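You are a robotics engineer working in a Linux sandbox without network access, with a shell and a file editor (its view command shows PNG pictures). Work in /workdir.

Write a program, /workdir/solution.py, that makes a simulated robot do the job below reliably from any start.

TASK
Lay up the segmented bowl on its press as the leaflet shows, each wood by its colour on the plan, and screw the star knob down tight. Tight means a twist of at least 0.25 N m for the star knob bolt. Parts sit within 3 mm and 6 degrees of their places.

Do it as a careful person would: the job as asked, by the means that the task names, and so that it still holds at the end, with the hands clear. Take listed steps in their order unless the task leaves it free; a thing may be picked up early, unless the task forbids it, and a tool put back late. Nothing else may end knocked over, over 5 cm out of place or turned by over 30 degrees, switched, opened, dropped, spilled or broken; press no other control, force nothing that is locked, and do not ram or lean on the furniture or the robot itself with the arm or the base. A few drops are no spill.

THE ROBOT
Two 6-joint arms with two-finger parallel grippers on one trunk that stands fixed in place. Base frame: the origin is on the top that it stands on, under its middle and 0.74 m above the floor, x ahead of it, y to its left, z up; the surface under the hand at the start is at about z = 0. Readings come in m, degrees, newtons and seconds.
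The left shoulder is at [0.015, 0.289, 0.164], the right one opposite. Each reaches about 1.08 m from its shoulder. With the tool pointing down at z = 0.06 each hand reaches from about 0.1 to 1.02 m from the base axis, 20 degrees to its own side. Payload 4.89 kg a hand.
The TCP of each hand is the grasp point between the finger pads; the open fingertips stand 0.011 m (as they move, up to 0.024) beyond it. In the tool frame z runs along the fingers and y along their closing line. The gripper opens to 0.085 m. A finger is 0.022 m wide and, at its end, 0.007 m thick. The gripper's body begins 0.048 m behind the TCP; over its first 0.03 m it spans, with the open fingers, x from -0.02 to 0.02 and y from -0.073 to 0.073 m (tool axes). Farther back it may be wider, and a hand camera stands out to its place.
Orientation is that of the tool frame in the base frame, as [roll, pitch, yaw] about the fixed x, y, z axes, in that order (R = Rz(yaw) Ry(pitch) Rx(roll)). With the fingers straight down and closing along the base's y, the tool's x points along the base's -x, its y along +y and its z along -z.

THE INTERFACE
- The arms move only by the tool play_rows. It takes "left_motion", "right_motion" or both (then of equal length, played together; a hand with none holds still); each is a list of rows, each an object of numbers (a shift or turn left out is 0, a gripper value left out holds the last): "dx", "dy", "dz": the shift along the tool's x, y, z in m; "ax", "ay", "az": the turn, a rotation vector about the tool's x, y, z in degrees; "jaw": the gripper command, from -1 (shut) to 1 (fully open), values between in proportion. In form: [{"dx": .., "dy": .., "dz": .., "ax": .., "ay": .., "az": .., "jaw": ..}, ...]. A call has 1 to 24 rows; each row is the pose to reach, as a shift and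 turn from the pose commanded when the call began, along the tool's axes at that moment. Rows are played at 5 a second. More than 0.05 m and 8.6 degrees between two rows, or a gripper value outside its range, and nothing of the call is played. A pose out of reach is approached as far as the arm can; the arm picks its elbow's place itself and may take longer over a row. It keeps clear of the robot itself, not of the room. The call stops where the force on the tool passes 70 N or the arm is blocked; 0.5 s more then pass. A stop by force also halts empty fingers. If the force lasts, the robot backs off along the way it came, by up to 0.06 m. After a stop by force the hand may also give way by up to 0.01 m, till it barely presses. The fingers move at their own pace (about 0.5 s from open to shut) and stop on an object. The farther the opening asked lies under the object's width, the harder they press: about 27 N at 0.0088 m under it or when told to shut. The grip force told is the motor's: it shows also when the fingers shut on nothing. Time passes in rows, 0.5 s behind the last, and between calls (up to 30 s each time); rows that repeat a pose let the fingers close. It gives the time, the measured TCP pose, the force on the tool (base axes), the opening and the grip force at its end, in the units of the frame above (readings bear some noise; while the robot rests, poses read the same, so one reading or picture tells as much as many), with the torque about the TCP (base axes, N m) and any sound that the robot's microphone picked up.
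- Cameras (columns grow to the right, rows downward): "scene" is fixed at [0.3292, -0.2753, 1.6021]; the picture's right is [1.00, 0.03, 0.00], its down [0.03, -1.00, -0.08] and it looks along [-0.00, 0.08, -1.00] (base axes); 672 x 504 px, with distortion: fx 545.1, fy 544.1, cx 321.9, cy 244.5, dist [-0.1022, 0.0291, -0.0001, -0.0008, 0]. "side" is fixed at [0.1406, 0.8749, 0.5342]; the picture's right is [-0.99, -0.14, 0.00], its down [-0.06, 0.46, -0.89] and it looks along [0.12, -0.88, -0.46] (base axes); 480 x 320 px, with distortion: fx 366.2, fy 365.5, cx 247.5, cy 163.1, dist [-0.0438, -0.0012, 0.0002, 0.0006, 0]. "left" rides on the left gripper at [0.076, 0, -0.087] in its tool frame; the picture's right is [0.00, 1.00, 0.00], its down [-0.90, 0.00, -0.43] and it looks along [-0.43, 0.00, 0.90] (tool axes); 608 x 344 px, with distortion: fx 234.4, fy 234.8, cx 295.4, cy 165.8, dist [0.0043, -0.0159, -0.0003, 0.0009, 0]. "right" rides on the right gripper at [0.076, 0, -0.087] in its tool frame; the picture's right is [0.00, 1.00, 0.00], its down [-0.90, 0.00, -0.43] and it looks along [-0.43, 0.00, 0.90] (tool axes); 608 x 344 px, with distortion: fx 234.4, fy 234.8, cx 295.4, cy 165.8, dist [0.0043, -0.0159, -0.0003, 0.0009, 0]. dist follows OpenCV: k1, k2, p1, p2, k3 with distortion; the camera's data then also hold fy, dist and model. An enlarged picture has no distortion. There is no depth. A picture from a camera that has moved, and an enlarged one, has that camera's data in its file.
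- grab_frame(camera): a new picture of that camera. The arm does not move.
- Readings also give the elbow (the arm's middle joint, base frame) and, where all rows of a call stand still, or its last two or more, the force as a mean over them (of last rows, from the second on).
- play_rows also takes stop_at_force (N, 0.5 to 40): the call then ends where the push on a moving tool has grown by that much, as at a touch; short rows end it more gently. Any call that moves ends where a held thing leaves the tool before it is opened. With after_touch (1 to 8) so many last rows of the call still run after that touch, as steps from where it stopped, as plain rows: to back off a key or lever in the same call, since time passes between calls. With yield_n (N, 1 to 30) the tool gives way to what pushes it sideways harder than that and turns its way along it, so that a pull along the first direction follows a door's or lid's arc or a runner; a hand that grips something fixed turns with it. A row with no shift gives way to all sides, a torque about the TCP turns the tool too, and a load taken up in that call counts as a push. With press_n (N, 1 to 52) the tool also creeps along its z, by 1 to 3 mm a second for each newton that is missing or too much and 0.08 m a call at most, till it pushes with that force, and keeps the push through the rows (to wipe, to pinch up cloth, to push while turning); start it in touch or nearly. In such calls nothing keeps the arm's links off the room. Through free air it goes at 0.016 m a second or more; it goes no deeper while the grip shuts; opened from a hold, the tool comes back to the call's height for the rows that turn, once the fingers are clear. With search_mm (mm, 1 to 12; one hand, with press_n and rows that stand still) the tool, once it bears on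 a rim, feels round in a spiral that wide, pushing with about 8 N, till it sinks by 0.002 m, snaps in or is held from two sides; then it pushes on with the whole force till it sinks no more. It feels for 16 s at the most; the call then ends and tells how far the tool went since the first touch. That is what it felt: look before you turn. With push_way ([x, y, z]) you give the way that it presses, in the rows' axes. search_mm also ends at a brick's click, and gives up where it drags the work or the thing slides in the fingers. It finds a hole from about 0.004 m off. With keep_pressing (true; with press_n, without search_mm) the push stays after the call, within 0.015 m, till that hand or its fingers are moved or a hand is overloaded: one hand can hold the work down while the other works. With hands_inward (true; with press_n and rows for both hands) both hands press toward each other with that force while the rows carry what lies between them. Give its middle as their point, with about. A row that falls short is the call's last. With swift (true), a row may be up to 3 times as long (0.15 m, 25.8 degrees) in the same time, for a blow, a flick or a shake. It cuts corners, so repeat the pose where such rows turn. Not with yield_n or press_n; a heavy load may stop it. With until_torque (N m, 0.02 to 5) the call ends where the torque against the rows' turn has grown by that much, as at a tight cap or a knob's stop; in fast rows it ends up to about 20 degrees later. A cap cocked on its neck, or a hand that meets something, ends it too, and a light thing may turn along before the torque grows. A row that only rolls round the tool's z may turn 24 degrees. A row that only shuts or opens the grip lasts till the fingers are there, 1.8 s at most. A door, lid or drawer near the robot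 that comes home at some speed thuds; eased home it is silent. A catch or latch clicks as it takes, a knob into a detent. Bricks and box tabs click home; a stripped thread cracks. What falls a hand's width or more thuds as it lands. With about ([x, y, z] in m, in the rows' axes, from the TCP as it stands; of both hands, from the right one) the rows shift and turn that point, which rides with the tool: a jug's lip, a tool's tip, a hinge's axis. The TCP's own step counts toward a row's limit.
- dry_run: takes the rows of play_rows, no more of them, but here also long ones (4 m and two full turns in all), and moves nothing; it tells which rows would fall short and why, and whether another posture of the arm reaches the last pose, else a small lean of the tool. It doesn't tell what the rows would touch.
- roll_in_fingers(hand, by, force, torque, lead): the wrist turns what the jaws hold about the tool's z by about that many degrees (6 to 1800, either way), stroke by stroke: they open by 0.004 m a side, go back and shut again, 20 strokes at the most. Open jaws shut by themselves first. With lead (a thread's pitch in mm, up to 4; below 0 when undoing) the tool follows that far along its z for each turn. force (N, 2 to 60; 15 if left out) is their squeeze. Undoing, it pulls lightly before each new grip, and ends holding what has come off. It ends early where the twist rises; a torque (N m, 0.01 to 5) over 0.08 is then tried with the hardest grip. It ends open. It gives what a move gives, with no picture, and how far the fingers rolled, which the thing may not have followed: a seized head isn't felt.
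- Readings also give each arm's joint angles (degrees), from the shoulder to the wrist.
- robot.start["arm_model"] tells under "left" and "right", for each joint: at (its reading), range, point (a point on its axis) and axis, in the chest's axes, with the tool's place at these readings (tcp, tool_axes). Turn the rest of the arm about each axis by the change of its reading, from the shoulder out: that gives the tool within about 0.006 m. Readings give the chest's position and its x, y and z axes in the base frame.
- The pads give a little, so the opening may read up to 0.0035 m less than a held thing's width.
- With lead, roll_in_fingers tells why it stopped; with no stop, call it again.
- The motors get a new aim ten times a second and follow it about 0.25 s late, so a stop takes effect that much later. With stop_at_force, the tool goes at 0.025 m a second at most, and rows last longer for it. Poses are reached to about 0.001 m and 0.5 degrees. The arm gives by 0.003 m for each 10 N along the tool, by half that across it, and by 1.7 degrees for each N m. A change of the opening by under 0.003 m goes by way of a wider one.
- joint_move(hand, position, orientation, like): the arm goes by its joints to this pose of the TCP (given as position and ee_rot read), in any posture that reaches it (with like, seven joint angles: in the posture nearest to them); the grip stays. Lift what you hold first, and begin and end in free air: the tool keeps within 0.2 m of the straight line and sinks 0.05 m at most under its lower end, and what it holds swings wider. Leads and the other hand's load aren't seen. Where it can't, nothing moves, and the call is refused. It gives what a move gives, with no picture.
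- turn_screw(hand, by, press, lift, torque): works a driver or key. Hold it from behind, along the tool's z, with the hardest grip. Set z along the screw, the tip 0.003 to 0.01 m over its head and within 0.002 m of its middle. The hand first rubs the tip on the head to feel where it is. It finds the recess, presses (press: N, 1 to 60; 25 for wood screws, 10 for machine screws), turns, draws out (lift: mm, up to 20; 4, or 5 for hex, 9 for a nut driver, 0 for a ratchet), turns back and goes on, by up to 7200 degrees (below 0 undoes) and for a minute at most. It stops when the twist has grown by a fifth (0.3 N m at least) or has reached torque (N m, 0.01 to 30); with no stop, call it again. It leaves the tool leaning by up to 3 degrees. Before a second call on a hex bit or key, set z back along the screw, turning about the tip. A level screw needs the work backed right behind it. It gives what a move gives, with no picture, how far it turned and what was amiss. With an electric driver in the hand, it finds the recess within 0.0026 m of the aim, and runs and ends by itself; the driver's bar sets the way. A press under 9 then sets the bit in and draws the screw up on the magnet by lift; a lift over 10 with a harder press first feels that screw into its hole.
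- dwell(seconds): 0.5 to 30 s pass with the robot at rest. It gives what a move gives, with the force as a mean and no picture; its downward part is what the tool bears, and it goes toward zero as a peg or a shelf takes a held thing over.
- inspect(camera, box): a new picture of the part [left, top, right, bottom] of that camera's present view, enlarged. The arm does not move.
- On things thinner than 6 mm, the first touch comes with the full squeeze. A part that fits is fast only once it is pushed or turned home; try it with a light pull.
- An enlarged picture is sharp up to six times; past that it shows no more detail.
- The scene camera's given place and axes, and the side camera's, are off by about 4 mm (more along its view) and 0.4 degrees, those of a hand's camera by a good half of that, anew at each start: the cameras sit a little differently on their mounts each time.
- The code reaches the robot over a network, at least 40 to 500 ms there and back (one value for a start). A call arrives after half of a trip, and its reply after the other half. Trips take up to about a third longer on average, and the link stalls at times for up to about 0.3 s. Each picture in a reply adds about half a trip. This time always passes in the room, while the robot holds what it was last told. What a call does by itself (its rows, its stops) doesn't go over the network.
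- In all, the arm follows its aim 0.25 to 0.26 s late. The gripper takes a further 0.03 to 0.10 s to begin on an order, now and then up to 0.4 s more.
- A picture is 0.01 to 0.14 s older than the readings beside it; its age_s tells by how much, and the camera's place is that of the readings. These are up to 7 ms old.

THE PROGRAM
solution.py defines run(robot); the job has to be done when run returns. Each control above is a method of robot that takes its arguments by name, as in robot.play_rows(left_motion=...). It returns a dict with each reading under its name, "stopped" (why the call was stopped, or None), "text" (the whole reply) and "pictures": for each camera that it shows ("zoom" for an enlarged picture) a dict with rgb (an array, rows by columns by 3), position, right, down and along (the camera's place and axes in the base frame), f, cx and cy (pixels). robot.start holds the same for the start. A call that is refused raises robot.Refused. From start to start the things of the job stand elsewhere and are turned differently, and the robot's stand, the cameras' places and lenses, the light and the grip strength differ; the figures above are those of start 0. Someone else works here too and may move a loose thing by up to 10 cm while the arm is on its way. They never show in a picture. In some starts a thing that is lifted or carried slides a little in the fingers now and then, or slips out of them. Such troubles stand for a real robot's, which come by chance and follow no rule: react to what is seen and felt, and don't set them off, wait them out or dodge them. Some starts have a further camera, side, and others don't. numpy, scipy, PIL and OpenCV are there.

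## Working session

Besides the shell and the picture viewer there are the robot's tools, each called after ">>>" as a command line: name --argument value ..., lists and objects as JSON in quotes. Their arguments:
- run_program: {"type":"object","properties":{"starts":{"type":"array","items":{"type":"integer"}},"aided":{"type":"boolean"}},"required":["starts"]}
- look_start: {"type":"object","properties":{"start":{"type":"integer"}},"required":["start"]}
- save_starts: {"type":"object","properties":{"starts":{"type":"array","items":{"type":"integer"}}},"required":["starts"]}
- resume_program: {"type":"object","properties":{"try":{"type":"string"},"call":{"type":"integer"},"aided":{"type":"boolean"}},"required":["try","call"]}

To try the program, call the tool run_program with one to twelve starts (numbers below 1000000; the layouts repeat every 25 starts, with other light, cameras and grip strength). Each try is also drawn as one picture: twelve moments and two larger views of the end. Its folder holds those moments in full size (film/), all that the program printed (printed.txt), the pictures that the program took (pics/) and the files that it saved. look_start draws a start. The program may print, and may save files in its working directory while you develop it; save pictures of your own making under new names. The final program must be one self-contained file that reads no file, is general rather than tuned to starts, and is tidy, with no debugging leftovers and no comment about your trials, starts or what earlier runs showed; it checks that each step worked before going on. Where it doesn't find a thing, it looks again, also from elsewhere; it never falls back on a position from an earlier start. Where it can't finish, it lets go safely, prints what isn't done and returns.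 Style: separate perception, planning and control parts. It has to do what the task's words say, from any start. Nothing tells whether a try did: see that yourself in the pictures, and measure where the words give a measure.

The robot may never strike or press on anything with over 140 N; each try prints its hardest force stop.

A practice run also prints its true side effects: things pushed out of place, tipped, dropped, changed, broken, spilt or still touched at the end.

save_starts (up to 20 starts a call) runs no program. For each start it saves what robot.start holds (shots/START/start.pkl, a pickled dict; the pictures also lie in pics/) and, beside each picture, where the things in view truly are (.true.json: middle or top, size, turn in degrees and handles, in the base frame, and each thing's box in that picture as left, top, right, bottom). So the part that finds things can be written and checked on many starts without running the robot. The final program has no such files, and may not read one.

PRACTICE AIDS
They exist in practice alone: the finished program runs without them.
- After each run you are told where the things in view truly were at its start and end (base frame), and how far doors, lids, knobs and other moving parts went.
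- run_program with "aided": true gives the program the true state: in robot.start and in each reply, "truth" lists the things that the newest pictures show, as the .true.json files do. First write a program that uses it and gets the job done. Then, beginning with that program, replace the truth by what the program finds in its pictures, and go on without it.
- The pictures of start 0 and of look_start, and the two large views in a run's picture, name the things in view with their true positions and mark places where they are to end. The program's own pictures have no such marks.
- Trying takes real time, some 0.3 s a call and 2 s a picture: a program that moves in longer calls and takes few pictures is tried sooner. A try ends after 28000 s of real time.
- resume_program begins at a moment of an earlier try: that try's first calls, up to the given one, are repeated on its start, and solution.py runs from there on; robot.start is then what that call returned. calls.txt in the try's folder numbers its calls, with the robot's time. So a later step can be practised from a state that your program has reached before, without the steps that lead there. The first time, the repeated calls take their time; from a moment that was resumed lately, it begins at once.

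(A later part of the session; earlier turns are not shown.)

```bash
cd /workdir; cat src/23_search.py src/24_world.py src/30_kinematics.py
```

```text
# how often each colour is seen as each colour; then come the plan's white fields and, as a row, anything else
SEEN_AS = np.array([[0.88, 0.04, 0.02, 0.02, 0.01, 0.01, 0.01, 0.01],
                    [0.04, 0.50, 0.20, 0.05, 0.01, 0.07, 0.01, 0.12],
                    [0.01, 0.04, 0.54, 0.28, 0.01, 0.02, 0.01, 0.09],
                    [0.01, 0.02, 0.07, 0.64, 0.16, 0.07, 0.02, 0.01],
                    [0.01, 0.01, 0.02, 0.08, 0.69, 0.13, 0.05, 0.01],
                    [0.01, 0.08, 0.06, 0.05, 0.04, 0.70, 0.05, 0.01],
                    [0.01, 0.01, 0.01, 0.01, 0.04, 0.03, 0.88, 0.01],
                    [0.01, 0.07, 0.13, 0.04, 0.01, 0.02, 0.01, 0.71],
                    [0.10, 0.36, 0.25, 0.10, 0.03, 0.10, 0.05, 0.01]])
CLEAR_SUPPORT = 0.85
CHANCE = np.random.default_rng(0)


def colour_index(colour):
    return [*COLOURS, "white", "mixed"].index(colour)


def evidence(view, shape, backdrop):
    """For each pixel, from -1 to 1, how much better the shape explains its colour than the backdrop does."""
    picture, balls = view
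    odds = np.clip(np.log(SEEN_AS[colour_index(shape.colour)] / SEEN_AS) / 2, -1, 1).astype(np.float32)
    labels, fields, blue = colour_labels(picture), backdrop == colour_index("white"), picture.tints[..., 1]
    light = fields & np.isin(labels, [colour_index("grey"), colour_index("cream")])
    if light.any():
        labels[light & (np.abs(blue - np.median(blue[light])) < 0.06)] = colour_index("white")
    return odds[backdrop, labels] * (picture.rgb.any(-1) & ~robot_silhouette(picture, balls))


def likely_places(view, shape, backdrop, most):
    """The pixels round which a picture shows most of a shape's colour that nothing known explains."""
    picture = view[0]
    size = 0.35 * min(shape.reach, 40.0) * picture.pixels_per_mm(picture.eye * (1, 1, 0))
    promise, pixels = cv2.GaussianBlur(np.maximum(evidence(view, shape, backdrop), -0.3), (0, 0), size), []
    promise[backdrop == colour_index("mixed")] = 0
    for _ in range(most):
        _, peak, _, pixel = cv2.minMaxLoc(promise)
        if peak > 0.18:
            pixels.append(pixel)
            cv2.circle(promise, pixel, round(4 * size), 0.0, -1)
    return pixels


def covering_poses(thing, pictures, evidences, spread, axes, most):
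    """Different poses, within spread of a thing's along and about axes, in which it covers most evidence."""
    held, spread = inverse(axes) @ thing.pose, np.array(spread, float)
    points, normals = carry(held, thing.shape.surface[0]), thing.shape.surface[1] @ held[:3, :3].T

    def scores(twists):
        turns = (axes[:3, :3] @ Rotation.from_rotvec(twists[:, 3:], degrees=True).as_matrix()).swapaxes(1, 2)
        places, outward = points @ turns + carry(axes, twists[:, :3])[:, None], normals @ turns
        total = 0.1 * np.minimum(places[..., 2].min(1) + 1.5, 0)
        for picture, values in zip(pictures, evidences):
            rays = picture.eye - places
            areas = np.maximum(np.sum(outward * rays, -1), 0) / length(rays) ** 3
            covered = cv2.remap(values, picture.project(places).astype(np.float32), None, cv2.INTER_LINEAR)
            total += 4 * length(picture.eye - thing.centre) ** 2 * np.mean(areas * covered, 1) / len(pictures)
        return total

    twists = CHANCE.uniform(-spread, spread, (300 * most, 6))
    for step, kept in zip(np.geomspace(0.3, 0.012, 20), np.geomspace(20 * most, 4 * most, 20).astype(int)):
        twists = twists[np.argsort(-scores(twists))[:kept]]
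        trials = twists[:, None] + CHANCE.normal(0, step, (kept, 10, 6)) * np.minimum(spread, 80)
        trials = np.concatenate([twists[:, None], np.clip(trials, -1.5 * spread, 1.5 * spread)], 1)
        twists = trials[np.arange(kept), scores(trials.reshape(-1, 6)).reshape(kept, -1).argmax(1)]
    poses = []
    for twist in twists[np.argsort(-scores(twists))]:
        pose = Thing(thing.shape, axes @ from_twist(twist) @ held).tidied().pose
        if len(poses) < most and all(np.any(np.greater(apart(pose, other), (3, 8))) for other in poses):
            poses.append(pose)
    return poses


def sunk(thing, others):
    """Whether a pose would put a thing into the table or into another thing."""
    points = carry(thing.pose, np.vstack([thing.shape.surface[0], thing.shape.corners]))
    return min([points[:, 2].min()] + [other.distance(points).min() for other in others]) < -5


def supported(thing, others):
    """Whether a thing touches the table or another thing."""
    points = carry(thing.pose, thing.shape.skin)
    return min([points[:, 2].min()] + [other.distance(points).min() for other in others]) < 4


def colour_score(thing, views, world):
    """The mean evidence of the pixels that a thing would cover."""
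    return np.mean(np.concatenate([evidence(view, thing.shape, world.backdrop(view[0]))[silhouette(view[0], thing)]
                                   for view in views] + [[0.0]]))


def search(thing, views, world, wide, narrow, axes, most=4):
    """Finds a thing by its colour within a wide spread, then by its edges within a narrow one.

    Returns the best fit and its support.
    """
    others = world.near(thing, 90)
    evidences = [evidence(view, thing.shape, world.backdrop(view[0], thing)) for view in views]
    poses = covering_poses(thing, [picture for picture, _ in views], evidences, wide, axes, most)
    fits = [refine(Thing(thing.shape, pose), views, narrow, (4.0, 2.5, 1.5, 0.8, 0.5), others,
                   axes @ shift(*carry(inverse(axes), carry(pose, carry(inverse(thing.pose), axes[:3, 3])))))
            for pose in poses]
    return max((fit for fit in fits if not sunk(fit[0], others)), key=lambda fit: fit[1], default=(thing, 0.0))


def follow(thing, views, world, narrow, reaches, wide, axes):
    """A thing's pose near the believed one, or None. Where its edges do not fit clearly, the search is wider."""
    fit = refine(thing, views, narrow, reaches, world.near(thing), axes)
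    if fit[1] < CLEAR_SUPPORT:
        searched = search(thing, views, world, wide, narrow, axes)
        fit = searched if searched[1] > fit[1] + 0.05 else fit
    return fit[0].pose if fit[1] > thing.shape.least_support else None


def at_rest(thing, view, world, doubt):
    """The pose of a thing that rests within doubt mm of where it is believed to be."""
    narrow = np.array([doubt, doubt, 1.5, 0.7, 0.7, doubt * bool(thing.shape.period)])
    reaches = [reach for reach in (6.0, 3.0) if reach <= doubt] + [1.5, 0.8, 0.5]
    return follow(thing, [view], world, narrow, reaches, narrow * (1.5, 1.5, 0.5, 0.5, 0.5, 1.5), frame(thing.centre))


def in_hand(thing, views, world, tool):
    """The pose of a thing that the pads hold: it may have slid between them, or turned about their line."""
    return follow(thing, views, world, (3.0, 0.8, 3.0, 1.5, 5.0, 1.5), (4.0, 2.0, 1.0, 0.6), (14, 1, 14, 4, 30, 2), tool)


def hunting_leeway(shape):
    """How far from a suspect place a part is searched for."""
    return 15 + 0.6 * shape.reach


def guesses(shape, place, world):
    """Poses near a place from which to search for a fallen part, each with its spread: any pose, or one of rest."""
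    leeway, tilt = hunting_leeway(shape), 50 if shape in (RING, PLATE) else 180
    tumbled = (frame(place - shape.heart), (leeway, leeway, 35, tilt, tilt, tilt))
    yield tumbled
    if shape is BOLT and length(place[:2] - world.plan.pose[:2, 3]) < leeway:
        for height in (20, 80):
            yield shift(*world.plan.pose[:2, 3], world.stack_top() + height), (20, 20, 25, 10, 10, 0)
    for level, rest in itertools.product(world.levels_near(place), shape.rests):
        yield frame((*(place - carry(rest, shape.heart))[:2], level)) @ rest, (leeway, leeway, 2, 0, 0, 180)
    yield from [tumbled] * 3


def anywhere(shape, place, views, world):
    """A part that lies near a place in any pose, fitted to views from several sides; None if none fits."""
    thing, support, colour = None, shape.least_support, -1.0
    for tried, (pose, spread) in enumerate(guesses(shape, place, world)):
        fit, borne_out = search(Thing(shape, pose), views, world, spread, (4, 4, 4, 8, 8, 8),
                                frame(carry(pose, shape.heart)), 12 if spread[3] else 5)
        if shape is RING:
            fit, borne_out = refine(by_its_holes(views[0][0], fit.tidied()), views, (2,) * 6, (1.5, 0.8), world.near(fit))
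        coloured = colour_score(fit, views, world)
        if coloured > 0.25 and borne_out > support and supported(fit, world.near(fit)):
            thing, support = fit.tidied(), borne_out
        colour = max(colour, coloured)
        if support > shape.least_support + 0.22 or (tried > 2 and colour < 0.1):
            break
    return thing


COUNTS = {SHORT_CREAM: 4, SHORT_BROWN: 4, LONG_RED: 4, LONG_CREAM: 4, RING: 1, PLATE: 1, WASHER: 1, BOLT: 1}
SEARCH_ORDER = ((PLATE,), (RING,), (HOLDER,), (SHORT_BROWN,), (LONG_RED,), (SHORT_CREAM, LONG_CREAM), (BOLT,), (WASHER,))
UNSEEN = Shape("what may stand on the table", "mixed", [
    box((290, 850), (-700, 700), (0, 115)), box((-100, 850), (-700, 700), (0, 40)),
    box((0, 6), (-300, 300), (0, 306), shift(590, 150) @ turn("y", 29))])
WITHIN_REACH = np.array([(-40.0, -720.0), (770.0, 560.0)])


class World:
    """What is known to stand where."""

    def __init__(self, shoulders):
        self.robot = [Thing(MAST, np.eye(4))] + [Thing(ARM_BASE, shift(x, y)) for x, y, _ in shoulders]
        self.fixtures = [Thing(UNSEEN, np.eye(4))]
        self.loose, self.seated = [], []
        self.room = Thing(ROOM, shift(350))
        self.plan = None

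    @property
    def bench(self):
        """The two far corners of the table's top."""
        return BENCH + self.room.pose[:2, 3]

    def things(self, without=None):
        everything = [self.room, *self.robot, *self.fixtures, *self.loose, *self.seated]
        return [thing for thing in everything if thing is not without]

    def near(self, thing, distance=60.0):
        return [other for other in self.things(thing) if other.distance(thing.centre) < distance + thing.shape.reach]

    def count(self, shape):
        return sum(thing.shape is shape for thing in self.seated)

    def on_press(self, shape):
        return next(thing for thing in self.seated if thing.shape is shape)

    def unseated(self):
        """The kinds of parts that have yet to go onto the press, in the leaflet's order."""
        return [shape for shape, count in COUNTS.items() if self.count(shape) < count]

    def lacking(self, shape):
        """How many things of a kind are not known."""
        return COUNTS.get(shape, 1) - sum(thing.shape is shape for thing in self.loose + self.seated)

    def missing(self):
        return [shape for shape in COUNTS if self.lacking(shape) > 0]

    def over_press(self, thing):
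        return length(thing.centre[:2] - self.plan.pose[:2, 3]) < PRESS_RADIUS

    def stack_top(self):
        """The height of the press with what is seated on it."""
        return max(thing.corners[:, 2].max() for thing in self.fixtures[:1] + self.seated)

    def level_at(self, place):
        """The height of the table, the press or its load at a place."""
        column = spaced((*place[:2], 0), (*place[:2], 130), 66)
        solid = np.min([thing.distance(column) for thing in self.fixtures[:1] + self.seated], 0) < 0.5
        return column[np.flatnonzero(solid).max(initial=0), 2]

    def levels_near(self, place):
        """The heights at which a part near a place may rest."""
        return sorted({self.level_at(place + offset) for offset in 14 * heading(np.arange(0, 360, 90))})

    def resting_place(self, place):
        """Where the middle of a part would be that had come down at a place."""
        return np.array([*place[:2], max(self.levels_near(place)) + 14])

    def backdrop(self, picture, without=None):
        """For each pixel of a picture, the colour that what is known would give it."""
        places = picture.on_level(picture.pixels, 0.0)
        ahead = (places - picture.eye) @ picture.pose[:3, 2] > 0
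        table = ahead & np.all((places[..., :2] > self.bench[0] + 12) & (places[..., :2] < self.bench[1] - 12), -1)
        labels = np.where(table, colour_index("table"), colour_index("mixed"))
        press, *leaflet = self.fixtures
        labels[silhouette(picture, press)] = colour_index("tan")
        for colour, covered in self.plan.coloured(picture):
            labels[covered & ahead] = colour_index(colour)
        for thing in [Thing(DISC, press.pose), *self.seated, *sorted(self.loose, key=lambda other: other.centre[2])]:
            if thing is not without:
                labels[silhouette(picture, thing)] = colour_index(thing.shape.colour)
        for thing in leaflet + self.robot:
            labels[grown(silhouette(picture, thing), 4)] = colour_index("mixed")
        return labels

    def table_tint(self, views):
        """How the camera that took some views sees the bare table."""
        return np.median(np.vstack([
            picture.tints[(self.backdrop(picture) == colour_index("table")) & ~robot_silhouette(picture, balls)]
            for picture, balls in views]), 0)

    def odd_places(self, view):
        """Places at which a view shows the colour of a missing part; what it sees at a flat angle does not count."""
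        picture, backdrop = view[0], self.backdrop(view[0])
        pixels = [pixel for shape in self.missing() for pixel in likely_places(view, shape, backdrop, 4)]
        rough = [self.resting_place(picture.on_level(pixel, 25.0)) for pixel in pixels]
        places = [self.resting_place(picture.on_level(pixel, place[2])) for pixel, place in zip(pixels, rough)]
        return [place for place in places if unit(picture.eye - place)[2] > 0.55
                and all(thing.distance(place) > 6 for thing in self.fixtures[1:] + self.robot)]

    def find_fixtures(self, view, balls):
        """Finds the press with its plan, and the leaflet."""
        finder = Finder(view, balls, self.robot, 18, WITHIN_REACH)
        press, leaflet = finder.find([PRESS], least_score=0.6), finder.find([LEAFLET], least_score=0.12)
        if not press:
            raise Trouble("the press is not in sight")
        self.plan = fit_plan(Plan.read(view, press[0]), [(view, balls)], press, np.zeros(6), (6, 3, 2))[0]
        self.fixtures = [Thing(PRESS, self.plan.pose), *leaflet]
        self.room = Thing(ROOM, shift(*self.plan.pose[:2, 3]))

    def find_loose(self, view, balls, doubt):
        """Replaces what is known of the things at ease by what a top view of the whole table shows."""
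        finder = Finder(view, balls, self.robot, doubt, self.bench)
        self.loose = [thing for thing in self.loose if not thing.at_ease]
        for thing in self.fixtures + self.seated + self.loose:
            finder.account_for(thing)
        for shapes in SEARCH_ORDER:
            wanted = [shape for shape in shapes if self.lacking(shape) > 0]
            for thing in finder.find(wanted, sum(map(self.lacking, wanted))) if wanted else ():
                if self.lacking(thing.shape) > 0:
                    self.loose.append(by_its_holes(view, thing) if thing.shape is RING else
                                      self.propped(thing) if thing.shape is BOLT else thing)

    def propped(self, bolt):
        """A lying bolt, with its tip raised onto what is under it."""
        underside = spaced((4.6, 0, -SHAFT_LENGTH), (4.6, 0, -30), 30)
        for angle in np.arange(0, 15, 0.5):
            pose = bolt.pose @ shift(21, 0, 11) @ turn("y", angle) @ shift(-21, 0, -11)
            if self.fixtures[0].distance(carry(pose, underside)).min() > -0.5:
                return Thing(BOLT, pose)
        return bolt

    def forget_near(self, place):
        """Forgets the loose parts at a place, so that they are looked for afresh."""
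        self.loose = [thing for thing in self.loose
                      if thing.shape not in COUNTS or length(thing.centre[:2] - place[:2]) > 25]

    def seats(self, shape):
        """The poses in which a kind of part may go onto the press now."""
        if shape in (PLATE, WASHER, BOLT):
            below, height = {PLATE: (RING, RING_HEIGHT - SPIGOT_HEIGHT), WASHER: (PLATE, RECESS_FLOOR),
                             BOLT: (WASHER, WASHER_HEIGHT)}[shape]
            x, y, z = (self.plan.seats(RING)[0] if below is RING else self.on_press(below).pose)[:3, 3]
            return [flat(x, y, z + height, yaw) for yaw in range(0, 360, 30)]
        return [seat for seat in self.plan.seats(shape)
                if all(length(seat[:3, 3] - thing.pose[:3, 3]) > 10 for thing in self.seated)]

    def note_seated(self, thing):
        self.loose.remove(thing)
        self.seated.append(thing)

    def note_loose(self, thing):
        self.seated.remove(thing)
        self.loose.append(thing)

    def note_found(self, thing):
        self.loose.append(thing)
        if thing.shape is self.unseated()[0] and any(map(thing.sits_at, self.seats(thing.shape))):
            self.note_seated(thing)


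# ======================================================================================
# Planning
# ======================================================================================

JOINT_LOW = np.array([-166.0, -60.0, 12.0, -60.0, 25.0, -171.0])
JOINT_HIGH = np.array([166.0, 100.0, 160.0, 265.0, 155.0, 171.0])
UPPER_ARM, FOREARM, WRIST_OFFSET, WRIST_DROP, TOOL_LENGTH = 425.0, 392.0, 134.0, 100.0, 242.0
SHOULDER_OFFSET = 138.0
MIRROR = np.diag([1.0, -1.0, 1.0, 1.0])


class Chain:
    """The kinematics of one arm; the left one is the right one's mirror image."""

    def __init__(self, shoulder):
        self.mirror = MIRROR if shoulder[1] > 0 else np.eye(4)
        self.shoulder = np.asarray(shoulder, float)
        self.origin = carry(self.mirror, shoulder)

    def _links(self, joints):
        pan, lift, bend, nod, yaw, roll = np.radians(np.atleast_2d(joints)).T[..., None]
        ahead = np.c_[np.cos(pan), np.sin(pan), 0 * pan]
        side = np.c_[-np.sin(pan), np.cos(pan), 0 * pan]

        def pitched(angle):
            return np.sin(angle) * ahead + np.cos(angle) * UP

        normal, drop = pitched(lift + bend - nod), pitched(lift + bend - nod + np.pi / 2)
        along = np.cos(yaw) * side - np.sin(yaw) * normal
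        elbow = self.origin + UPPER_ARM * pitched(lift)
        wrist = elbow + FOREARM * pitched(lift + bend)
        hinge = wrist + WRIST_OFFSET * side + WRIST_DROP * drop
        x_axis = -drop * np.cos(roll) - np.cross(along, drop) * np.sin(roll)
        tool = np.tile(np.eye(4), (len(pan), 1, 1))
        tool[:, :3] = np.stack([x_axis, np.cross(along, x_axis), along, hinge + TOOL_LENGTH * along], -1)
        return side, drop, along, elbow, wrist, hinge, self.mirror @ tool @ self.mirror

    def tools(self, joints):
        return self._links(joints)[-1]

    def joints(self, tools):
        """The joint angles for tool poses, elbow up; rows of NaN where out of reach."""
        tools = self.mirror @ np.reshape(tools, (-1, 4, 4)) @ self.mirror
        x_axis, along = tools[:, :3, 0], tools[:, :3, 2]
        hinge = tools[:, :3, 3] - TOOL_LENGTH * along - self.origin
        with np.errstate(invalid="ignore", divide="ignore"):
            pan = np.arctan2(hinge[:, 1], hinge[:, 0]) - np.arcsin(WRIST_OFFSET / length(hinge[:, :2]))
            ahead = heading(np.degrees(pan))
            side = np.cross(UP, ahead)
            yaw = np.arccos(np.sum(along * side, 1))
            normal = (np.cos(yaw)[:, None] * side - along) / np.sin(yaw)[:, None]
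            drop = np.cross(side, normal)
            wrist = hinge - WRIST_DROP * drop
            out, up = np.sum(wrist * ahead, 1), wrist[:, 2]
            bend = np.arccos((out**2 + up**2 - UPPER_ARM**2 - FOREARM**2) / (2 * UPPER_ARM * FOREARM))
            lift = np.arctan2(out, up) - np.arctan2(FOREARM * np.sin(bend), UPPER_ARM + FOREARM * np.cos(bend))
            nod = lift + bend - np.arctan2(np.sum(normal * ahead, 1), normal[:, 2])
            roll = np.arctan2(-np.sum(x_axis * np.cross(along, drop), 1), -np.sum(x_axis * drop, 1))
            joints = np.degrees(np.c_[pan, lift, bend, nod, yaw, roll])
            joints = JOINT_LOW + (joints - JOINT_LOW) % 360
            joints[~np.all(joints <= JOINT_HIGH, 1)] = np.nan
        return joints

    def limbs(self, joints):
        """Each limb as (centres, radius) of a row of balls, for every row of joint angles."""
        side, drop, along, elbow, wrist, hinge, _ = self._links(joints)
        origin = np.broadcast_to(self.origin, side.shape)
        out = SHOULDER_OFFSET * side
        capsules = {
            "shoulder": (origin, origin + out + 15 * side, 66, 4),
            "upper arm": (origin + out + (elbow - origin) / 8, elbow + out, 58, 8),
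            "elbow": (elbow + out + 15 * side, elbow, 64, 4),
            "forearm": (elbow + 7 * side, wrist + 7 * side, 47, 10),
            "wrist 1": (wrist - 12 * side, wrist + WRIST_OFFSET * side, 45, 5),
            "wrist 2": (hinge - (WRIST_DROP + 12) * drop, hinge, 44, 4),
            "wrist 3": (hinge - 20 * along, hinge + 80 * along, 43, 4),
        }
        return {name: (carry(self.mirror, spaced(start, end, count).swapaxes(0, 1)), radius)
                for name, (start, end, radius, count) in capsules.items()}
```

```bash
cd /workdir; cat src/32_transfer.py src/40_control.py; cat dev/hooks.py dev/t7.py dev/p4.py dev/lg.sh
```

```text
HOVER, LEAST_ROOM, EASY = 70.0, 1.0, 10.0


@dataclass(eq=False)
class Transfer:
    """A thing, the grip and arm that take it, the gap beside each open finger, and where it goes."""
    side: str
    thing: Thing
    grip: Grip
    gap: float
    cost: float
    target: np.ndarray = None

    @property
    def opening(self):
        return min(FULL_OPENING, self.grip.width + 2 * self.gap)


def waiting_height(shape):
    """How far above its seat a part waits before it goes down."""
    return SHAFT_LENGTH + 20 if shape is BOLT else 45.0


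def tightness(room):
    return 8 / (np.maximum(room, 0) + 0.5)


def by_cost(option):
    return option.cost


class Planner:
    """Chooses arms, grips and places. The arm that does not work is taken to be parked."""

    def __init__(self, world, chains):
        self.world, self.chains = world, chains
        self.failed = []

    def space(self, side, opening, without=None, held=None, other_arm=None):
        """The room of an arm; held is the pose in the tool frame of the thing left out."""
        if other_arm is None:
            other_arm = arm_balls(next(chain for name, chain in self.chains.items() if name != side), PARKED, FULL_OPENING)
        load = np.zeros((0, 3)) if held is None else carry(held, without.shape.skin)
        return Space(self.chains[side], self.world.things(without), other_arm, opening, load)

    def way_in(self, side, tools, opening, without):
        """The least room for the open hand on its way along the tool to each pose."""
        space, room = self.space(side, opening, without), np.full(len(tools), 40.0)
        for back in (0, 12, 28, 48, HOVER):
            alive = room > 0
            room[alive] = np.minimum(room[alive], space.room_along(tools[alive] @ shift(z=-back)))
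        return room

    def holds(self, side, thing, grips):
        """The grips with which an arm can take a thing as it lies."""
        options = []
        for width in {grip.width for grip in grips}:
            chosen = [grip for grip in grips if grip.width == width and (thing.pose @ grip.tool)[2, 2] < -0.4]
            tools = np.reshape([thing.pose @ grip.tool for grip in chosen], (-1, 4, 4))
            shut = self.space(side, width, thing).room_along(tools)
            gaps = np.array([6.0, 4.5, 3.0])
            rooms = np.array([np.minimum(shut, self.way_in(side, tools, width + 2 * gap, thing)) for gap in gaps])
            costs = tightness(rooms) + tightness(gaps)[:, None]
            for index, (grip, tool) in enumerate(zip(chosen, tools)):
                best = np.argmin(costs[:, index])
                if rooms[best, index] > LEAST_ROOM:
                    tries = sum(name == side and max(apart(tool, other)) < 12 for name, other in self.failed)
                    cost = costs[best, index] + grip.cost + 0.02 * lean(tool @ DOWN) + 6 * tries
                    options.append(Transfer(side, thing, grip, gaps[best], cost))
        return options

    def deliveries(self, hold, targets):
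        """A hold completed by each of the targets at which the arm can set the thing down."""
        side, thing, grip = hold.side, hold.thing, hold.grip
        targets = np.array([target for target in targets if (target @ grip.tool)[2, 2] < -0.15]).reshape(-1, 4, 4)
        tools, chain = targets @ grip.tool, self.chains[side]
        room = self.way_in(side, tools, grip.width + 8, thing)
        loaded = self.space(side, grip.width, thing, inverse(grip.tool))
        alive = room > LEAST_ROOM
        room[alive] = np.minimum(room[alive], loaded.room_along(shift(z=waiting_height(thing.shape)) @ tools[alive]))
        joints, start = chain.joints(tools), chain.joints(thing.pose @ grip.tool)
        slack = np.min(np.minimum(joints - JOINT_LOW, JOINT_HIGH - joints), 1)
        costs = hold.cost + tightness(room) + tightness(slack) + 0.004 * np.abs(joints - start).sum(1)
        return [Transfer(side, thing, grip, hold.gap, cost + 0.02 * lean(tool @ DOWN), target)
                for target, tool, cost, free in zip(targets, tools, costs, room) if free > LEAST_ROOM]

    def onto_press(self, things, working):
        """The best way to take one of some things of a kind straight to a seat, or None."""
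        options = []
        for side, thing in itertools.product(self.chains, things):
            holds = self.holds(side, thing, [grip for grip in thing.shape.grips if grip.exact])
            for hold in sorted(holds, key=by_cost)[:12]:
                options += self.deliveries(hold, self.world.seats(thing.shape))
        return min(options, key=lambda option: option.cost + 2.5 * (option.side != working), default=None)

    def free_places(self, thing):
        """Places on the table with room for a thing and a hand round it, the nearest first."""
        places = np.array([(x, y, 12.0) for x in range(240, 580, 30) for y in range(-510, 460, 30)])
        room = np.min([other.distance(places) for other in self.world.things(thing)], 0) - thing.shape.reach
        costs = length(places - thing.centre) + 6 * np.maximum(45 - room, 0)
        return [places[index] * (1, 1, 0) for index in np.argsort(costs) if room[index] > 8]

    def onto_table(self, thing, holds):
        """For holds of a thing, the ways to set it down on a free place, best first.

        They share the most useful rest that can be reached; failing all, the thing stays as it is turned.
        """
        places, options = self.free_places(thing)[:18:3], []
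        for rest in (*thing.shape.rests, resting(thing.shape.solids, -thing.pose[2, :3])):
            usable = [hold for hold in holds if (rest @ hold.grip.tool)[2, 2] < -0.4][:16]
            for rank, place in enumerate(places):
                targets = [frame(place) @ turn("z", yaw) @ shift(*-carry(rest, thing.shape.centre)[:2]) @ rest
                           for yaw in range(0, 360, 30)]
                options += [replace(option, cost=option.cost + 0.5 * rank)
                            for hold in usable for option in self.deliveries(hold, targets)]
            if options:
                break
        return sorted(options, key=by_cost)

    def _cost_from(self, option):
        """What it would cost to take a thing to the press from where an option sets it down."""
        thing, pose = option.thing, option.thing.pose
        thing.pose = option.target
        onward = self.onto_press([thing], option.side)
        thing.pose = pose
        return math.inf if onward is None else onward.cost

    def all_holds(self, thing):
        return sorted((hold for side in self.chains for hold in self.holds(side, thing, thing.shape.grips)), key=by_cost)

    def aside(self, thing, needed):
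        """The best way to move a thing to a free place: if it is needed, so that it can go on from there."""
        options, judged = self.onto_table(thing, self.all_holds(thing)), []
        for option in options[:80:4] if needed else ():
            judged.append(replace(option, cost=max(option.cost, self._cost_from(option))))
            if judged[-1].cost < max(EASY, option.cost + 1):
                break
        judged = [option for option in judged if option.cost < math.inf]
        return min(judged if judged or (needed and thing.at_ease) else options, key=by_cost, default=None)

    def blockers(self, thing):
        """The parts without which a thing could be taken that now cannot."""
        loose, found = self.world.loose, []
        for other in [] if self.all_holds(thing) else self.world.near(thing, 90):
            if other in loose and other.shape in COUNTS:
                self.world.loose = [kept for kept in loose if kept is not other]
                found += [other] if self.all_holds(thing) else []
                self.world.loose = loose
        return found

    def next_transfer(self, shape, working):
        """The next step towards seating a part of a kind, and whether it ends at the seat.

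        A part that has come to lie on the press goes first.
        """
        astray = [thing for thing in self.world.loose if self.world.over_press(thing) and thing.shape in COUNTS]
        if astray and astray[0].shape is not shape and (clearing := self.aside(astray[0], False)):
            return clearing, False
        things = [thing for thing in astray if thing.shape is shape]
        things = things or [thing for thing in self.world.loose if thing.shape is shape]
        if not things:
            raise Trouble(f"no {shape.name} is in sight")
        direct = self.onto_press(things, working)
        if direct is not None and direct.cost < EASY:
            return direct, True
        detour = min(filter(None, (self.aside(thing, True) for thing in things)), key=by_cost, default=None)
        if direct is not None and (detour is None or direct.cost < detour.cost + 3):
            return direct, True
        for thing in things:
            for other in [] if detour else self.blockers(thing):
                detour = detour or self.aside(other, False)
        if detour is None:
            raise Trouble(f"there is no way to take the {shape.name}")
        return detour, False

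    def round_about(self, side, place, distance, tilts, other_arm=None):
        """Free tool poses at a distance from a place, from which an arm's camera sees it."""
        tools = np.array([frame(place) @ turn("z", yaw) @ turn("y", tilt) @ DOWN @ shift(z=-distance)
                          for tilt in tilts for yaw in range(0, 360, 15)])
        return tools[self.space(side, FULL_OPENING, other_arm=other_arm).room_along(tools) > TRAVEL_MARGIN]

    def viewpoints(self, place, distance, count):
        """An arm, and tool poses from which its camera sees a place from different sides."""
        free = {side: self.round_about(side, place, distance, (0, -15, 15)) for side in self.chains}
        side = max(free, key=lambda name: len(free[name]))
        eyes, chosen = (free[side] @ CAMERA_MOUNT)[:, :3, 3], []
        while len(chosen) < min(count, len(eyes)):
            chosen.append(np.argmax(length(eyes[:, None] - eyes[chosen]).min(1, initial=1e3)))
        return side, free[side][chosen]

    def crosswise(self, side, place, way, other_arm):
        """Tool poses from which an arm's camera sees a place as nearly as it can along a line; best first."""
        tools = np.vstack([self.round_about(side, place, distance, (-15, -30, -45), other_arm) for distance in (140, 190)])
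        rays = (tools @ CAMERA_MOUNT)[:, :3, 3] - place
        return tools[np.argsort(-np.abs(rays @ way) / length(rays) ** 1.5)]


# ======================================================================================
# Control
# ======================================================================================

ROW_STEP, ROW_SWING, ROWS_PER_CALL = 44.0, 7.8, 21


class Link:
    """The robot's controls, with its newest readings."""

    def __init__(self, robot):
        self.robot, self.reading = robot, dict(robot.start)

    def call(self, control, **arguments):
        try:
            reply = getattr(self.robot, control)(**arguments)
        except self.robot.Refused as refusal:
            raise Trouble(f"{control} was refused: {refusal}") from None
        self.reading.update(reply)
        return reply

    def lens(self, camera):
        """A camera's whole view, as it was at the start."""
        return Picture.from_reply(self.robot.start["pictures"][camera])

    def cameras(self):
        return [name for name in self.robot.start["pictures"] if name not in ("left", "right")]

    def enlarge(self, camera, corners):
        reply = self.call("inspect", camera=camera, box=[int(round(value)) for value in corners])
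        return Picture.from_reply(reply["pictures"]["zoom"])

    def tiles(self, camera, count):
        """A camera's whole view, in count by count enlarged pieces."""
        size = self.lens(camera).size
        return [self.enlarge(camera, np.r_[np.maximum(size * corner / count - 6, 0),
                                           np.minimum(size * np.add(corner, 1) / count + 6, size)])
                for corner in itertools.product(range(count), repeat=2)]


class Arm:
    """One arm with its gripper and camera. Every motion starts from the measured pose."""

    def __init__(self, link, side):
        self.link, self.side = link, side
        foot = np.add(link.reading["chest position"], link.reading["arm_model"][side]["point"][0])
        self.chain = Chain(1000 * foot)
        self.lens = link.lens(side)
        self.camera_error, self.table_tint = np.eye(4), None

    def _read(self, name):
        return np.array(self.link.reading[f"{self.side}_{name}"], float)

    @property
    def pose(self):
        rotation = Rotation.from_euler("xyz", self._read("ee_rot"), degrees=True).as_matrix()
        return frame(1000 * self._read("position"), rotation)

    @property
    def joints(self):
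        return np.delete(self._read("joint angles"), 2)

    @property
    def opening(self):
        return 1000 * float(self._read("finger_gap"))

    @property
    def holds_something(self):
        return self.opening > 4 and self._read("gripper_force") > 5

    @property
    def torque(self):
        return self._read("torque")

    @property
    def balls(self):
        return arm_balls(self.chain, self.joints, self.opening)

    def _rows(self, poses, opening=None):
        back, rows = inverse(self.pose), []
        for pose in poses:
            twist = to_twist(back @ pose) * (0.001, 0.001, 0.001, 1, 1, 1)
            rows.append(dict(zip(("dx", "dy", "dz", "ax", "ay", "az"), map(float, twist))))
            if opening is not None:
                rows[-1]["jaw"] = float(np.clip(2 * opening / FULL_OPENING - 1, -1, 1))
        return {f"{self.side}_motion": rows}

    def play(self, poses, opening=None, **options):
        """Passes through poses, a row each; returns why the robot stopped early, or None."""
        for first in range(0, len(poses), ROWS_PER_CALL):
            part = poses[first:first + ROWS_PER_CALL]
            stopped = self.link.call("play_rows", **self._rows(part, opening), **options)["stopped"]
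            if stopped:
                return stopped
            distance, angle = apart(self.pose, part[-1])
            if first + ROWS_PER_CALL < len(poses) and (distance > 6 or angle > 3):
                return "the arm fell short"
        return None

    def move(self, target, step=ROW_STEP, opening=None, **options):
        """Goes straight to a pose; returns why the robot stopped early, or None."""
        return self.play(straight(self.pose, target, step, ROW_SWING), opening, **options)

    def settle(self, target, tolerance=0.5, tries=4):
        """Works off what is left of a move; the joints creep in small steps."""
        for _ in range(tries):
            distance, angle = apart(self.pose, target)
            if distance < tolerance and angle < tolerance:
                return
            self.move(target)

    def travel(self, space, goal, opening=None):
        """Goes through free air to a set of joint angles."""
        for _ in range(3):
            way = space.route(self.joints, goal)
            if way is None:
                raise Trouble(f"the {self.side} arm finds no free way")
            poses = []
            for leg in zip(way, way[1:]):
                poses += thinned(self.chain.tools(space.sweep(np.array(leg), 4.0)))
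            stopped = self.play(poses, opening)
            if stopped and "fell short" not in stopped:
                raise Trouble(f"the {self.side} arm stopped on its way: {stopped}")
            if np.abs(self.joints - goal).max() < 4:
                return
        raise Trouble(f"the {self.side} arm did not arrive")

    def set_opening(self, opening):
        self.play([self.pose] * 3, opening)

    def close_gently(self, width):
        """Shuts the fingers step by step on something fixed, so that they do not strike it."""
        rows = [{"jaw": 2 * opening / FULL_OPENING - 1} for opening in width + np.array([6, 2, -2, -6, -10, -10.0])]
        self.link.call("play_rows", **{f"{self.side}_motion": rows})

    def roll(self, degrees, step, **options):
        """Turns the hand about the tool's z; returns why the robot stopped early, or None."""
        count = math.ceil(abs(degrees) / step)
        rows = [{"az": float(degrees * (row + 1) / count)} for row in range(count)]
        return self.link.call("play_rows", **{f"{self.side}_motion": rows}, **options)["stopped"]

    def push_down(self, newtons, **options):
        way = [float(value) for value in -self.pose[2, :3]]
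        return self.play([self.pose] * 5, press_n=newtons, push_way=way, **options)

    def look(self, points=None, border=8.0):
        """A view from the hand's camera, enlarged to the points: the picture, and the hand in it."""
        lens = self.lens.placed(self.pose @ CAMERA_MOUNT @ self.camera_error)
        picture = self.link.enlarge(self.side, (0, 0, *lens.size) if points is None else lens.frame_round(points, border))
        tool = frame(self.pose[:3, 3], (picture.pose @ inverse(CAMERA_MOUNT))[:3, :3])
        hand = hand_balls(self.opening)
        return (picture.placed(tool @ CAMERA_MOUNT @ self.camera_error, self.table_tint),
                np.c_[carry(tool, hand[:, :3]), hand[:, 3]])


def thinned(poses):
    """As few of closely spaced poses as make rows; the last comes twice, so that no corner is cut."""
    kept = [poses[0]]
    for pose, following in zip(poses[1:], poses[2:]):
        distance, angle = apart(kept[-1], following)
        if distance > ROW_STEP - 6 or angle > ROW_SWING - 0.8:
            kept.append(pose)
    moves = apart(poses[0], poses[-1]) > (0.1, 0.1) or len(kept) > 1
    return kept[1:] + [poses[-1]] * (2 if moves else 0)
import pickle, time as _time, builtins, traceback
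np.set_printoptions(suppress=True, precision=2, linewidth=200)
_log = open('log.txt', 'w')
_n = [0]
def print(*a, **k):
    builtins.print(*a, file=_log, flush=True)
_call = Link.call
def _logged(self, control, **a):
    _n[0] += 1
    r = _call(self, control, **a)
    if control not in ('inspect',):
        extra = {k: v for k, v in a.items() if 'motion' not in k}
        rows = [len(v) for k, v in a.items() if 'motion' in k]
        if r.get('stopped') or control != 'play_rows' or any('sound' in k or 'hear' in k for k in r) or 'press_n' in a:
            print(f'   [{_n[0]} t={r.get("time_s")}] {control} {rows} {extra} ->', ' | '.join(l for l in r['text'].split('\n') if not l.startswith(('time_s','left_','right_','chest')) and 'joints allow' not in l)[:420].replace('the force on the tool changed by as much as was asked; the commanded pose now lies on the row\'s line, as far along as the tool got','FORCE'))
    return r
Link.call = _logged
_fits = [0]
def _record(kind, thing, out, support, views, others, **more):
    _fits[0] += 1
    print(f'   fit{_fits[0]} call{_n[0]} {thing.shape.name} sup {support:.2f} {kind} moved', to_twist(inverse(thing.pose) @ out.pose), 'at', out.pose[:3, 3])
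    ims = []
    for pic, balls in views:
        im = pic.rgb.copy()
        for t, col in ((thing, (0, 120, 255)), (out, (255, 0, 255))):
            P = carry(t.pose, outline(t, pic.eye)[:, :3])
            for u in pic.project(P[in_sight(P, pic.eye, [t, *others], balls)]):
                if abs(u).max() < 4000: cv2.circle(im, tuple(np.round(u * 8).astype(int)), 8 if t is out else 4, col, -1, cv2.LINE_AA, 3)
        ims.append(im)
    cv2.imwrite(f'fit{_fits[0]:03d}.jpg', np.vstack([cv2.resize(i, (608, i.shape[0] * 608 // i.shape[1])) for i in ims])[..., ::-1])
    pickle.dump(dict(shape=thing.shape.name, pose=thing.pose, out=out.pose, views=[((cv2.imencode('.png', p.rgb)[1], p.pose, p.focal, p.centre, p.table_tint), b) for p, b in views],
                     others=[(o.shape.name, o.pose) for o in others], **more), open(f'fit{_fits[0]:03d}.pkl', 'wb'))
_refine, _follow, _anywhere, _all = refine, follow, anywhere, []
def refine(*a):
    r = _refine(*a); _all.append(r); return r
def follow(thing, views, world, narrow, reaches, wide, axes):
    _all.clear()
    pose = _follow(thing, views, world, narrow, reaches, wide, axes)
    out, support = next((r for r in _all if r[0].pose is pose), max(_all, key=lambda r: r[1]))
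    _record(('' if len(_all) == 1 else f'SEARCHED({_all[0][1]:.2f})') + ('' if pose is not None else ' REJECTED'), thing, out, support, views, world.near(thing), spread=narrow, reaches=reaches, axes=axes)
    return pose
def anywhere(shape, place, views, world):
    _all.clear()
    thing = _anywhere(shape, place, views, world)
    out, support = max(_all, key=lambda r: r[1])
    _record('ANYWHERE' + ('' if thing else ' REJECTED'), Thing(shape, frame(place)), thing or out, support, views, world.near(out), place=place)
    return thing
_fit_plan = fit_plan
def fit_plan(plan, views, *a):
    r = _fit_plan(plan, views, *a)
    print('   plan', len(views), to_twist(r[0].pose), r[0].red_at, 'cam', to_twist(r[1]), round(r[2], 2))
    return r
def save_state(job, name):
    w = job.world
    pickle.dump(dict(cam={s: a.camera_error for s, a in job.arms.items()}, tint={s: a.table_tint for s, a in job.arms.items()}, stake=w.loose.index(job.at_stake) if job.at_stake in w.loose else None, scene=job.scene_error, plan=(w.plan.pose, w.plan.red_at), working=job.working, n=_n[0],
                     start={k: (v if k != 'pictures' else {c: {**p, 'rgb': np.asarray(p['rgb']).shape} for c, p in v.items()}) for k, v in job.link.robot.start.items() if k in ('pictures', 'arm_model', 'chest position')},
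                     load=job.load and w.loose.index(job.load), held=job.held,
                     **{k: [(t.shape.name, t.pose) for t in getattr(w, k)] for k in ('fixtures', 'loose', 'seated')}), open(name + '.pkl', 'wb'))
SHAPES = {s.name: s for s in (*COUNTS, HOLDER, LEAFLET, PRESS, UNSEEN, MAST, ROOM, ARM_BASE)}
def load_state(robot, blob):
    import base64
    d = pickle.loads(base64.b64decode(blob))
    st = d['start']
    for p in st['pictures'].values(): p['rgb'] = np.zeros(p['rgb'], np.uint8)
    class R:
        start = {**robot.start, **st}
        def __getattr__(self, k): return getattr(robot, k)
    job = Job(R()); w = job.world
    _n[0] = d['n']
    job.link.call('dwell', seconds=0.5)
    w.plan = Plan(*d['plan']); w.room = Thing(ROOM, shift(*w.plan.pose[:2, 3]))
    for s, a in job.arms.items(): a.camera_error = d['cam'][s]; a.table_tint = d.get('tint', {}).get(s)
    job.scene_error, job.working, job.ready = d['scene'], d['working'], True
    for k in ('fixtures', 'loose', 'seated'): setattr(w, k, [Thing(SHAPES[n], p) for n, p in d[k]])
    if d['held'] is not None: job.load, job.held = w.loose[d['load']], d['held']
    if d.get('stake') is not None: job.at_stake = w.loose[d['stake']]
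    return job
def _wrap(name):
    f = getattr(Job, name)
    def g(self, *a, **k):
        if self.ready:
            save_state(self, f'state{_n[0]:04d}'); print(f'-- {name} after call {_n[0]} t={self.link.reading["time_s"]} real={_time.time() - _t0:.0f} cpu={_time.process_time():.0f}')
        return f(self, *a, **k)
    setattr(Job, name, g)
_t0 = _time.time()
for _name in ('transfer_next', 'free_hand', 'tighten'): _wrap(_name)
_find_loose = World.find_loose
def _fl(self, view, balls, doubt):
    _find_loose(self, view, balls, doubt)
    print('   survey', _n[0], 'missing', [s.name for s in self.missing()], 'low', [(t.shape.name, round(getattr(t, 'score', 1), 2)) for t in self.loose if getattr(t, 'score', 1) < 0.6])
    im = view.rgb.copy()
    for o in self.loose + self.fixtures:
        cv2.drawContours(im, cv2.findContours(silhouette(view, o).astype(np.uint8), cv2.RETR_LIST, cv2.CHAIN_APPROX_NONE)[0], -1, (255, 0, 255), 1)
    cv2.imwrite(f'survey{_n[0]:04d}.jpg', im[..., ::-1])
    pickle.dump(((cv2.imencode('.png', view.rgb)[1], view.pose, view.focal, view.centre), balls), open(f'survey{_n[0]:04d}.pkl', 'wb'))
World.find_loose = _fl
_run = run
def run(robot):
    try: _run(robot)
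    except Exception:
        print(traceback.format_exc()); raise
    finally:
        print('END real', round(_time.time() - _t0), 'cpu', round(_time.process_time()))
# stress test: lets go of loads at random points of the carry
_R = [None]
_go = Job.go
def _dropping_go(self, arm, goal, opening=None):
    if _R[0] is None: _R[0] = np.random.default_rng(int(abs(self.link.robot.start['pictures']['scene']['position'][0]) * 1e6) + SEED)
    load = self.load if arm.side == self.working else None
    if load is None or getattr(load.shape, 'drops', 0) >= 1 + (load.shape in (WASHER,)) or _R[0].random() > (0.15 if load.shape in SEGMENTS else 0.75):
        return _go(self, arm, goal, opening)
    load.shape.drops = getattr(load.shape, 'drops', 0) + 1
    joints = goal if goal.ndim == 1 else arm.chain.joints(goal)[0]
    space = self.planner.space(arm.side, arm.opening, load, self.held, self.other(arm).balls)
    way = space.route(arm.joints, joints)
    poses = []
    for leg in zip(way, way[1:]): poses += thinned(arm.chain.tools(space.sweep(np.array(leg), 4.0)))
    k = int(_R[0].integers(1, len(poses) + 1))
    if k > 3: arm.play(poses[:k - 3])
    rows = arm._rows(poses[max(0, k - 3):k] + [poses[k - 1]] * 4)
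    r = next(iter(rows.values()))
    r[-5]['jaw'] = float(min(1, 2 * (arm.opening + 10) / 85 - 1)); r[-1]['jaw'] = -1.0
    self.link.call('play_rows', **rows)
    print('DROPPED', load.shape.name, (arm.pose @ self.held)[:3, 3], k, len(poses))
    raise Trouble('test drop')
Job.go = _dropping_go
_call2 = Link.call
def _truth(self, control, **a):
    r = _call2(self, control, **a)
    if control == 'inspect' and a.get('camera') == 'scene' and r.get('truth'):
        open('truth.txt', 'a').write(f'{_n[0]} {r["truth"]}\n')
    return r
Link.call = _truth
SEED = 1
# offline: plan the whole job with all routes
from p2 import *
for s in map(int,sys.argv[1:]):
    w,P,v=world(s);t0=time.time();out=[];Q={k:PARKED for k in P.chains};side=None
    def go(sd,goal,opening=85,load=None,held=None,name=''):
        ch=P.chains[sd];j=goal if goal.ndim==1 else ch.joints(goal)[0];o='left' if sd=='right' else 'right'
        t=time.time();r=P.space(sd,opening,load,held,arm_balls(P.chains[o],Q[o],60)).route(Q[sd],j)
        if r is None: out.append(f'NOROUTE({sd} {name})')
        elif time.time()-t>1.5: out.append(f'slow({sd} {name} {time.time()-t:.0f})')
        if r is not None and load is not None:
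            sp=P.space(sd,opening,load,held);T=ch.tools(sp.sweep(r));L_=length(np.diff(T[:,:3,3],axis=0)).sum()
            if load.shape not in SEGMENTS: out.append(f'<{len(r)} {L_:.0f} z{T[:,2,3].max():.0f}'+(' OVER' if sp._leads_over_holder(r) else '')+'>')
        Q[sd]=j
    middle=w.plan.pose[:3,3]+PLAN_HEIGHT*UP
    for sd in P.chains:
        tools=np.array([frame(middle)@turn("z",yaw)@turn("y",tilt)@DOWN@shift(z=-d) for yaw,tilt,d in CALIBRATION_VIEWS])
        tools=tools[P.space(sd,85).room_along(tools)>TRAVEL_MARGIN]
        for t in tools[np.argsort(P.chains[sd].joints(tools)[:,5])]: go(sd,t,name='cal')
        go(sd,PARKED,name='park')
    while w.unseated() and len(out)<40:
        shape=w.unseated()[0]
        try: tr,final=P.next_transfer(shape,side)
        except Trouble as e: out.append(str(e));break
        if side and side!=tr.side: go(side,PARKED,40,name='park')
        side=tr.side;th=tr.thing;tool=th.pose@tr.grip.tool
        out.append(f"{side[0]}{tr.cost:.0f}"+('' if final else f"[{th.shape.name} w{tr.grip.width:.0f}]"))
        go(side,tool@shift(z=-HOVER),tr.opening,name='hover');Q[side]=P.chains[side].joints(shift(z=10)@tool@shift(z=10-HOVER))[0]
        th.pose=shift(z=waiting_height(shape) if final else 45)@tr.target
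        go(side,th.pose@tr.grip.tool,tr.grip.width,th,inverse(tr.grip.tool),name='carry')
        if final and shape is BOLT:
            h='left' if side=='right' else 'right';tool=th.pose@tr.grip.tool
            T=P.crosswise(h,th.centre,tool[:3,1],arm_balls(P.chains[side],Q[side],50));go(h,T[0],name='side');go(h,PARKED,name='sidepark')
            out.append(f'{abs(unit((T[0]@CAMERA_MOUNT)[:3,3]-th.centre)@tool[:3,1]):.2f}')
        th.pose=tr.target;Q[side]=P.chains[side].joints(th.pose@tr.grip.tool@shift(z=-HOVER))[0]
        if final:w.note_seated(th)
    go(side,PARKED,name='end')
    print(s,round(time.time()-t0),[x.name for x in w.missing()],' '.join(out),flush=True)
#!/bin/bash
# digest of a run
for d in /workdir/runs/$1*; do echo "#### $(basename $d)"; grep -E "trouble|DROPPED|END|done|knob gap|twists|hunt|REJECTED|missing \[.[a-z]|Error|left out|^== .* False|stopped|fell short" $d/log.txt | grep -v "FORCE\|until_torque" | cut -c1-${2:-190}; done
```

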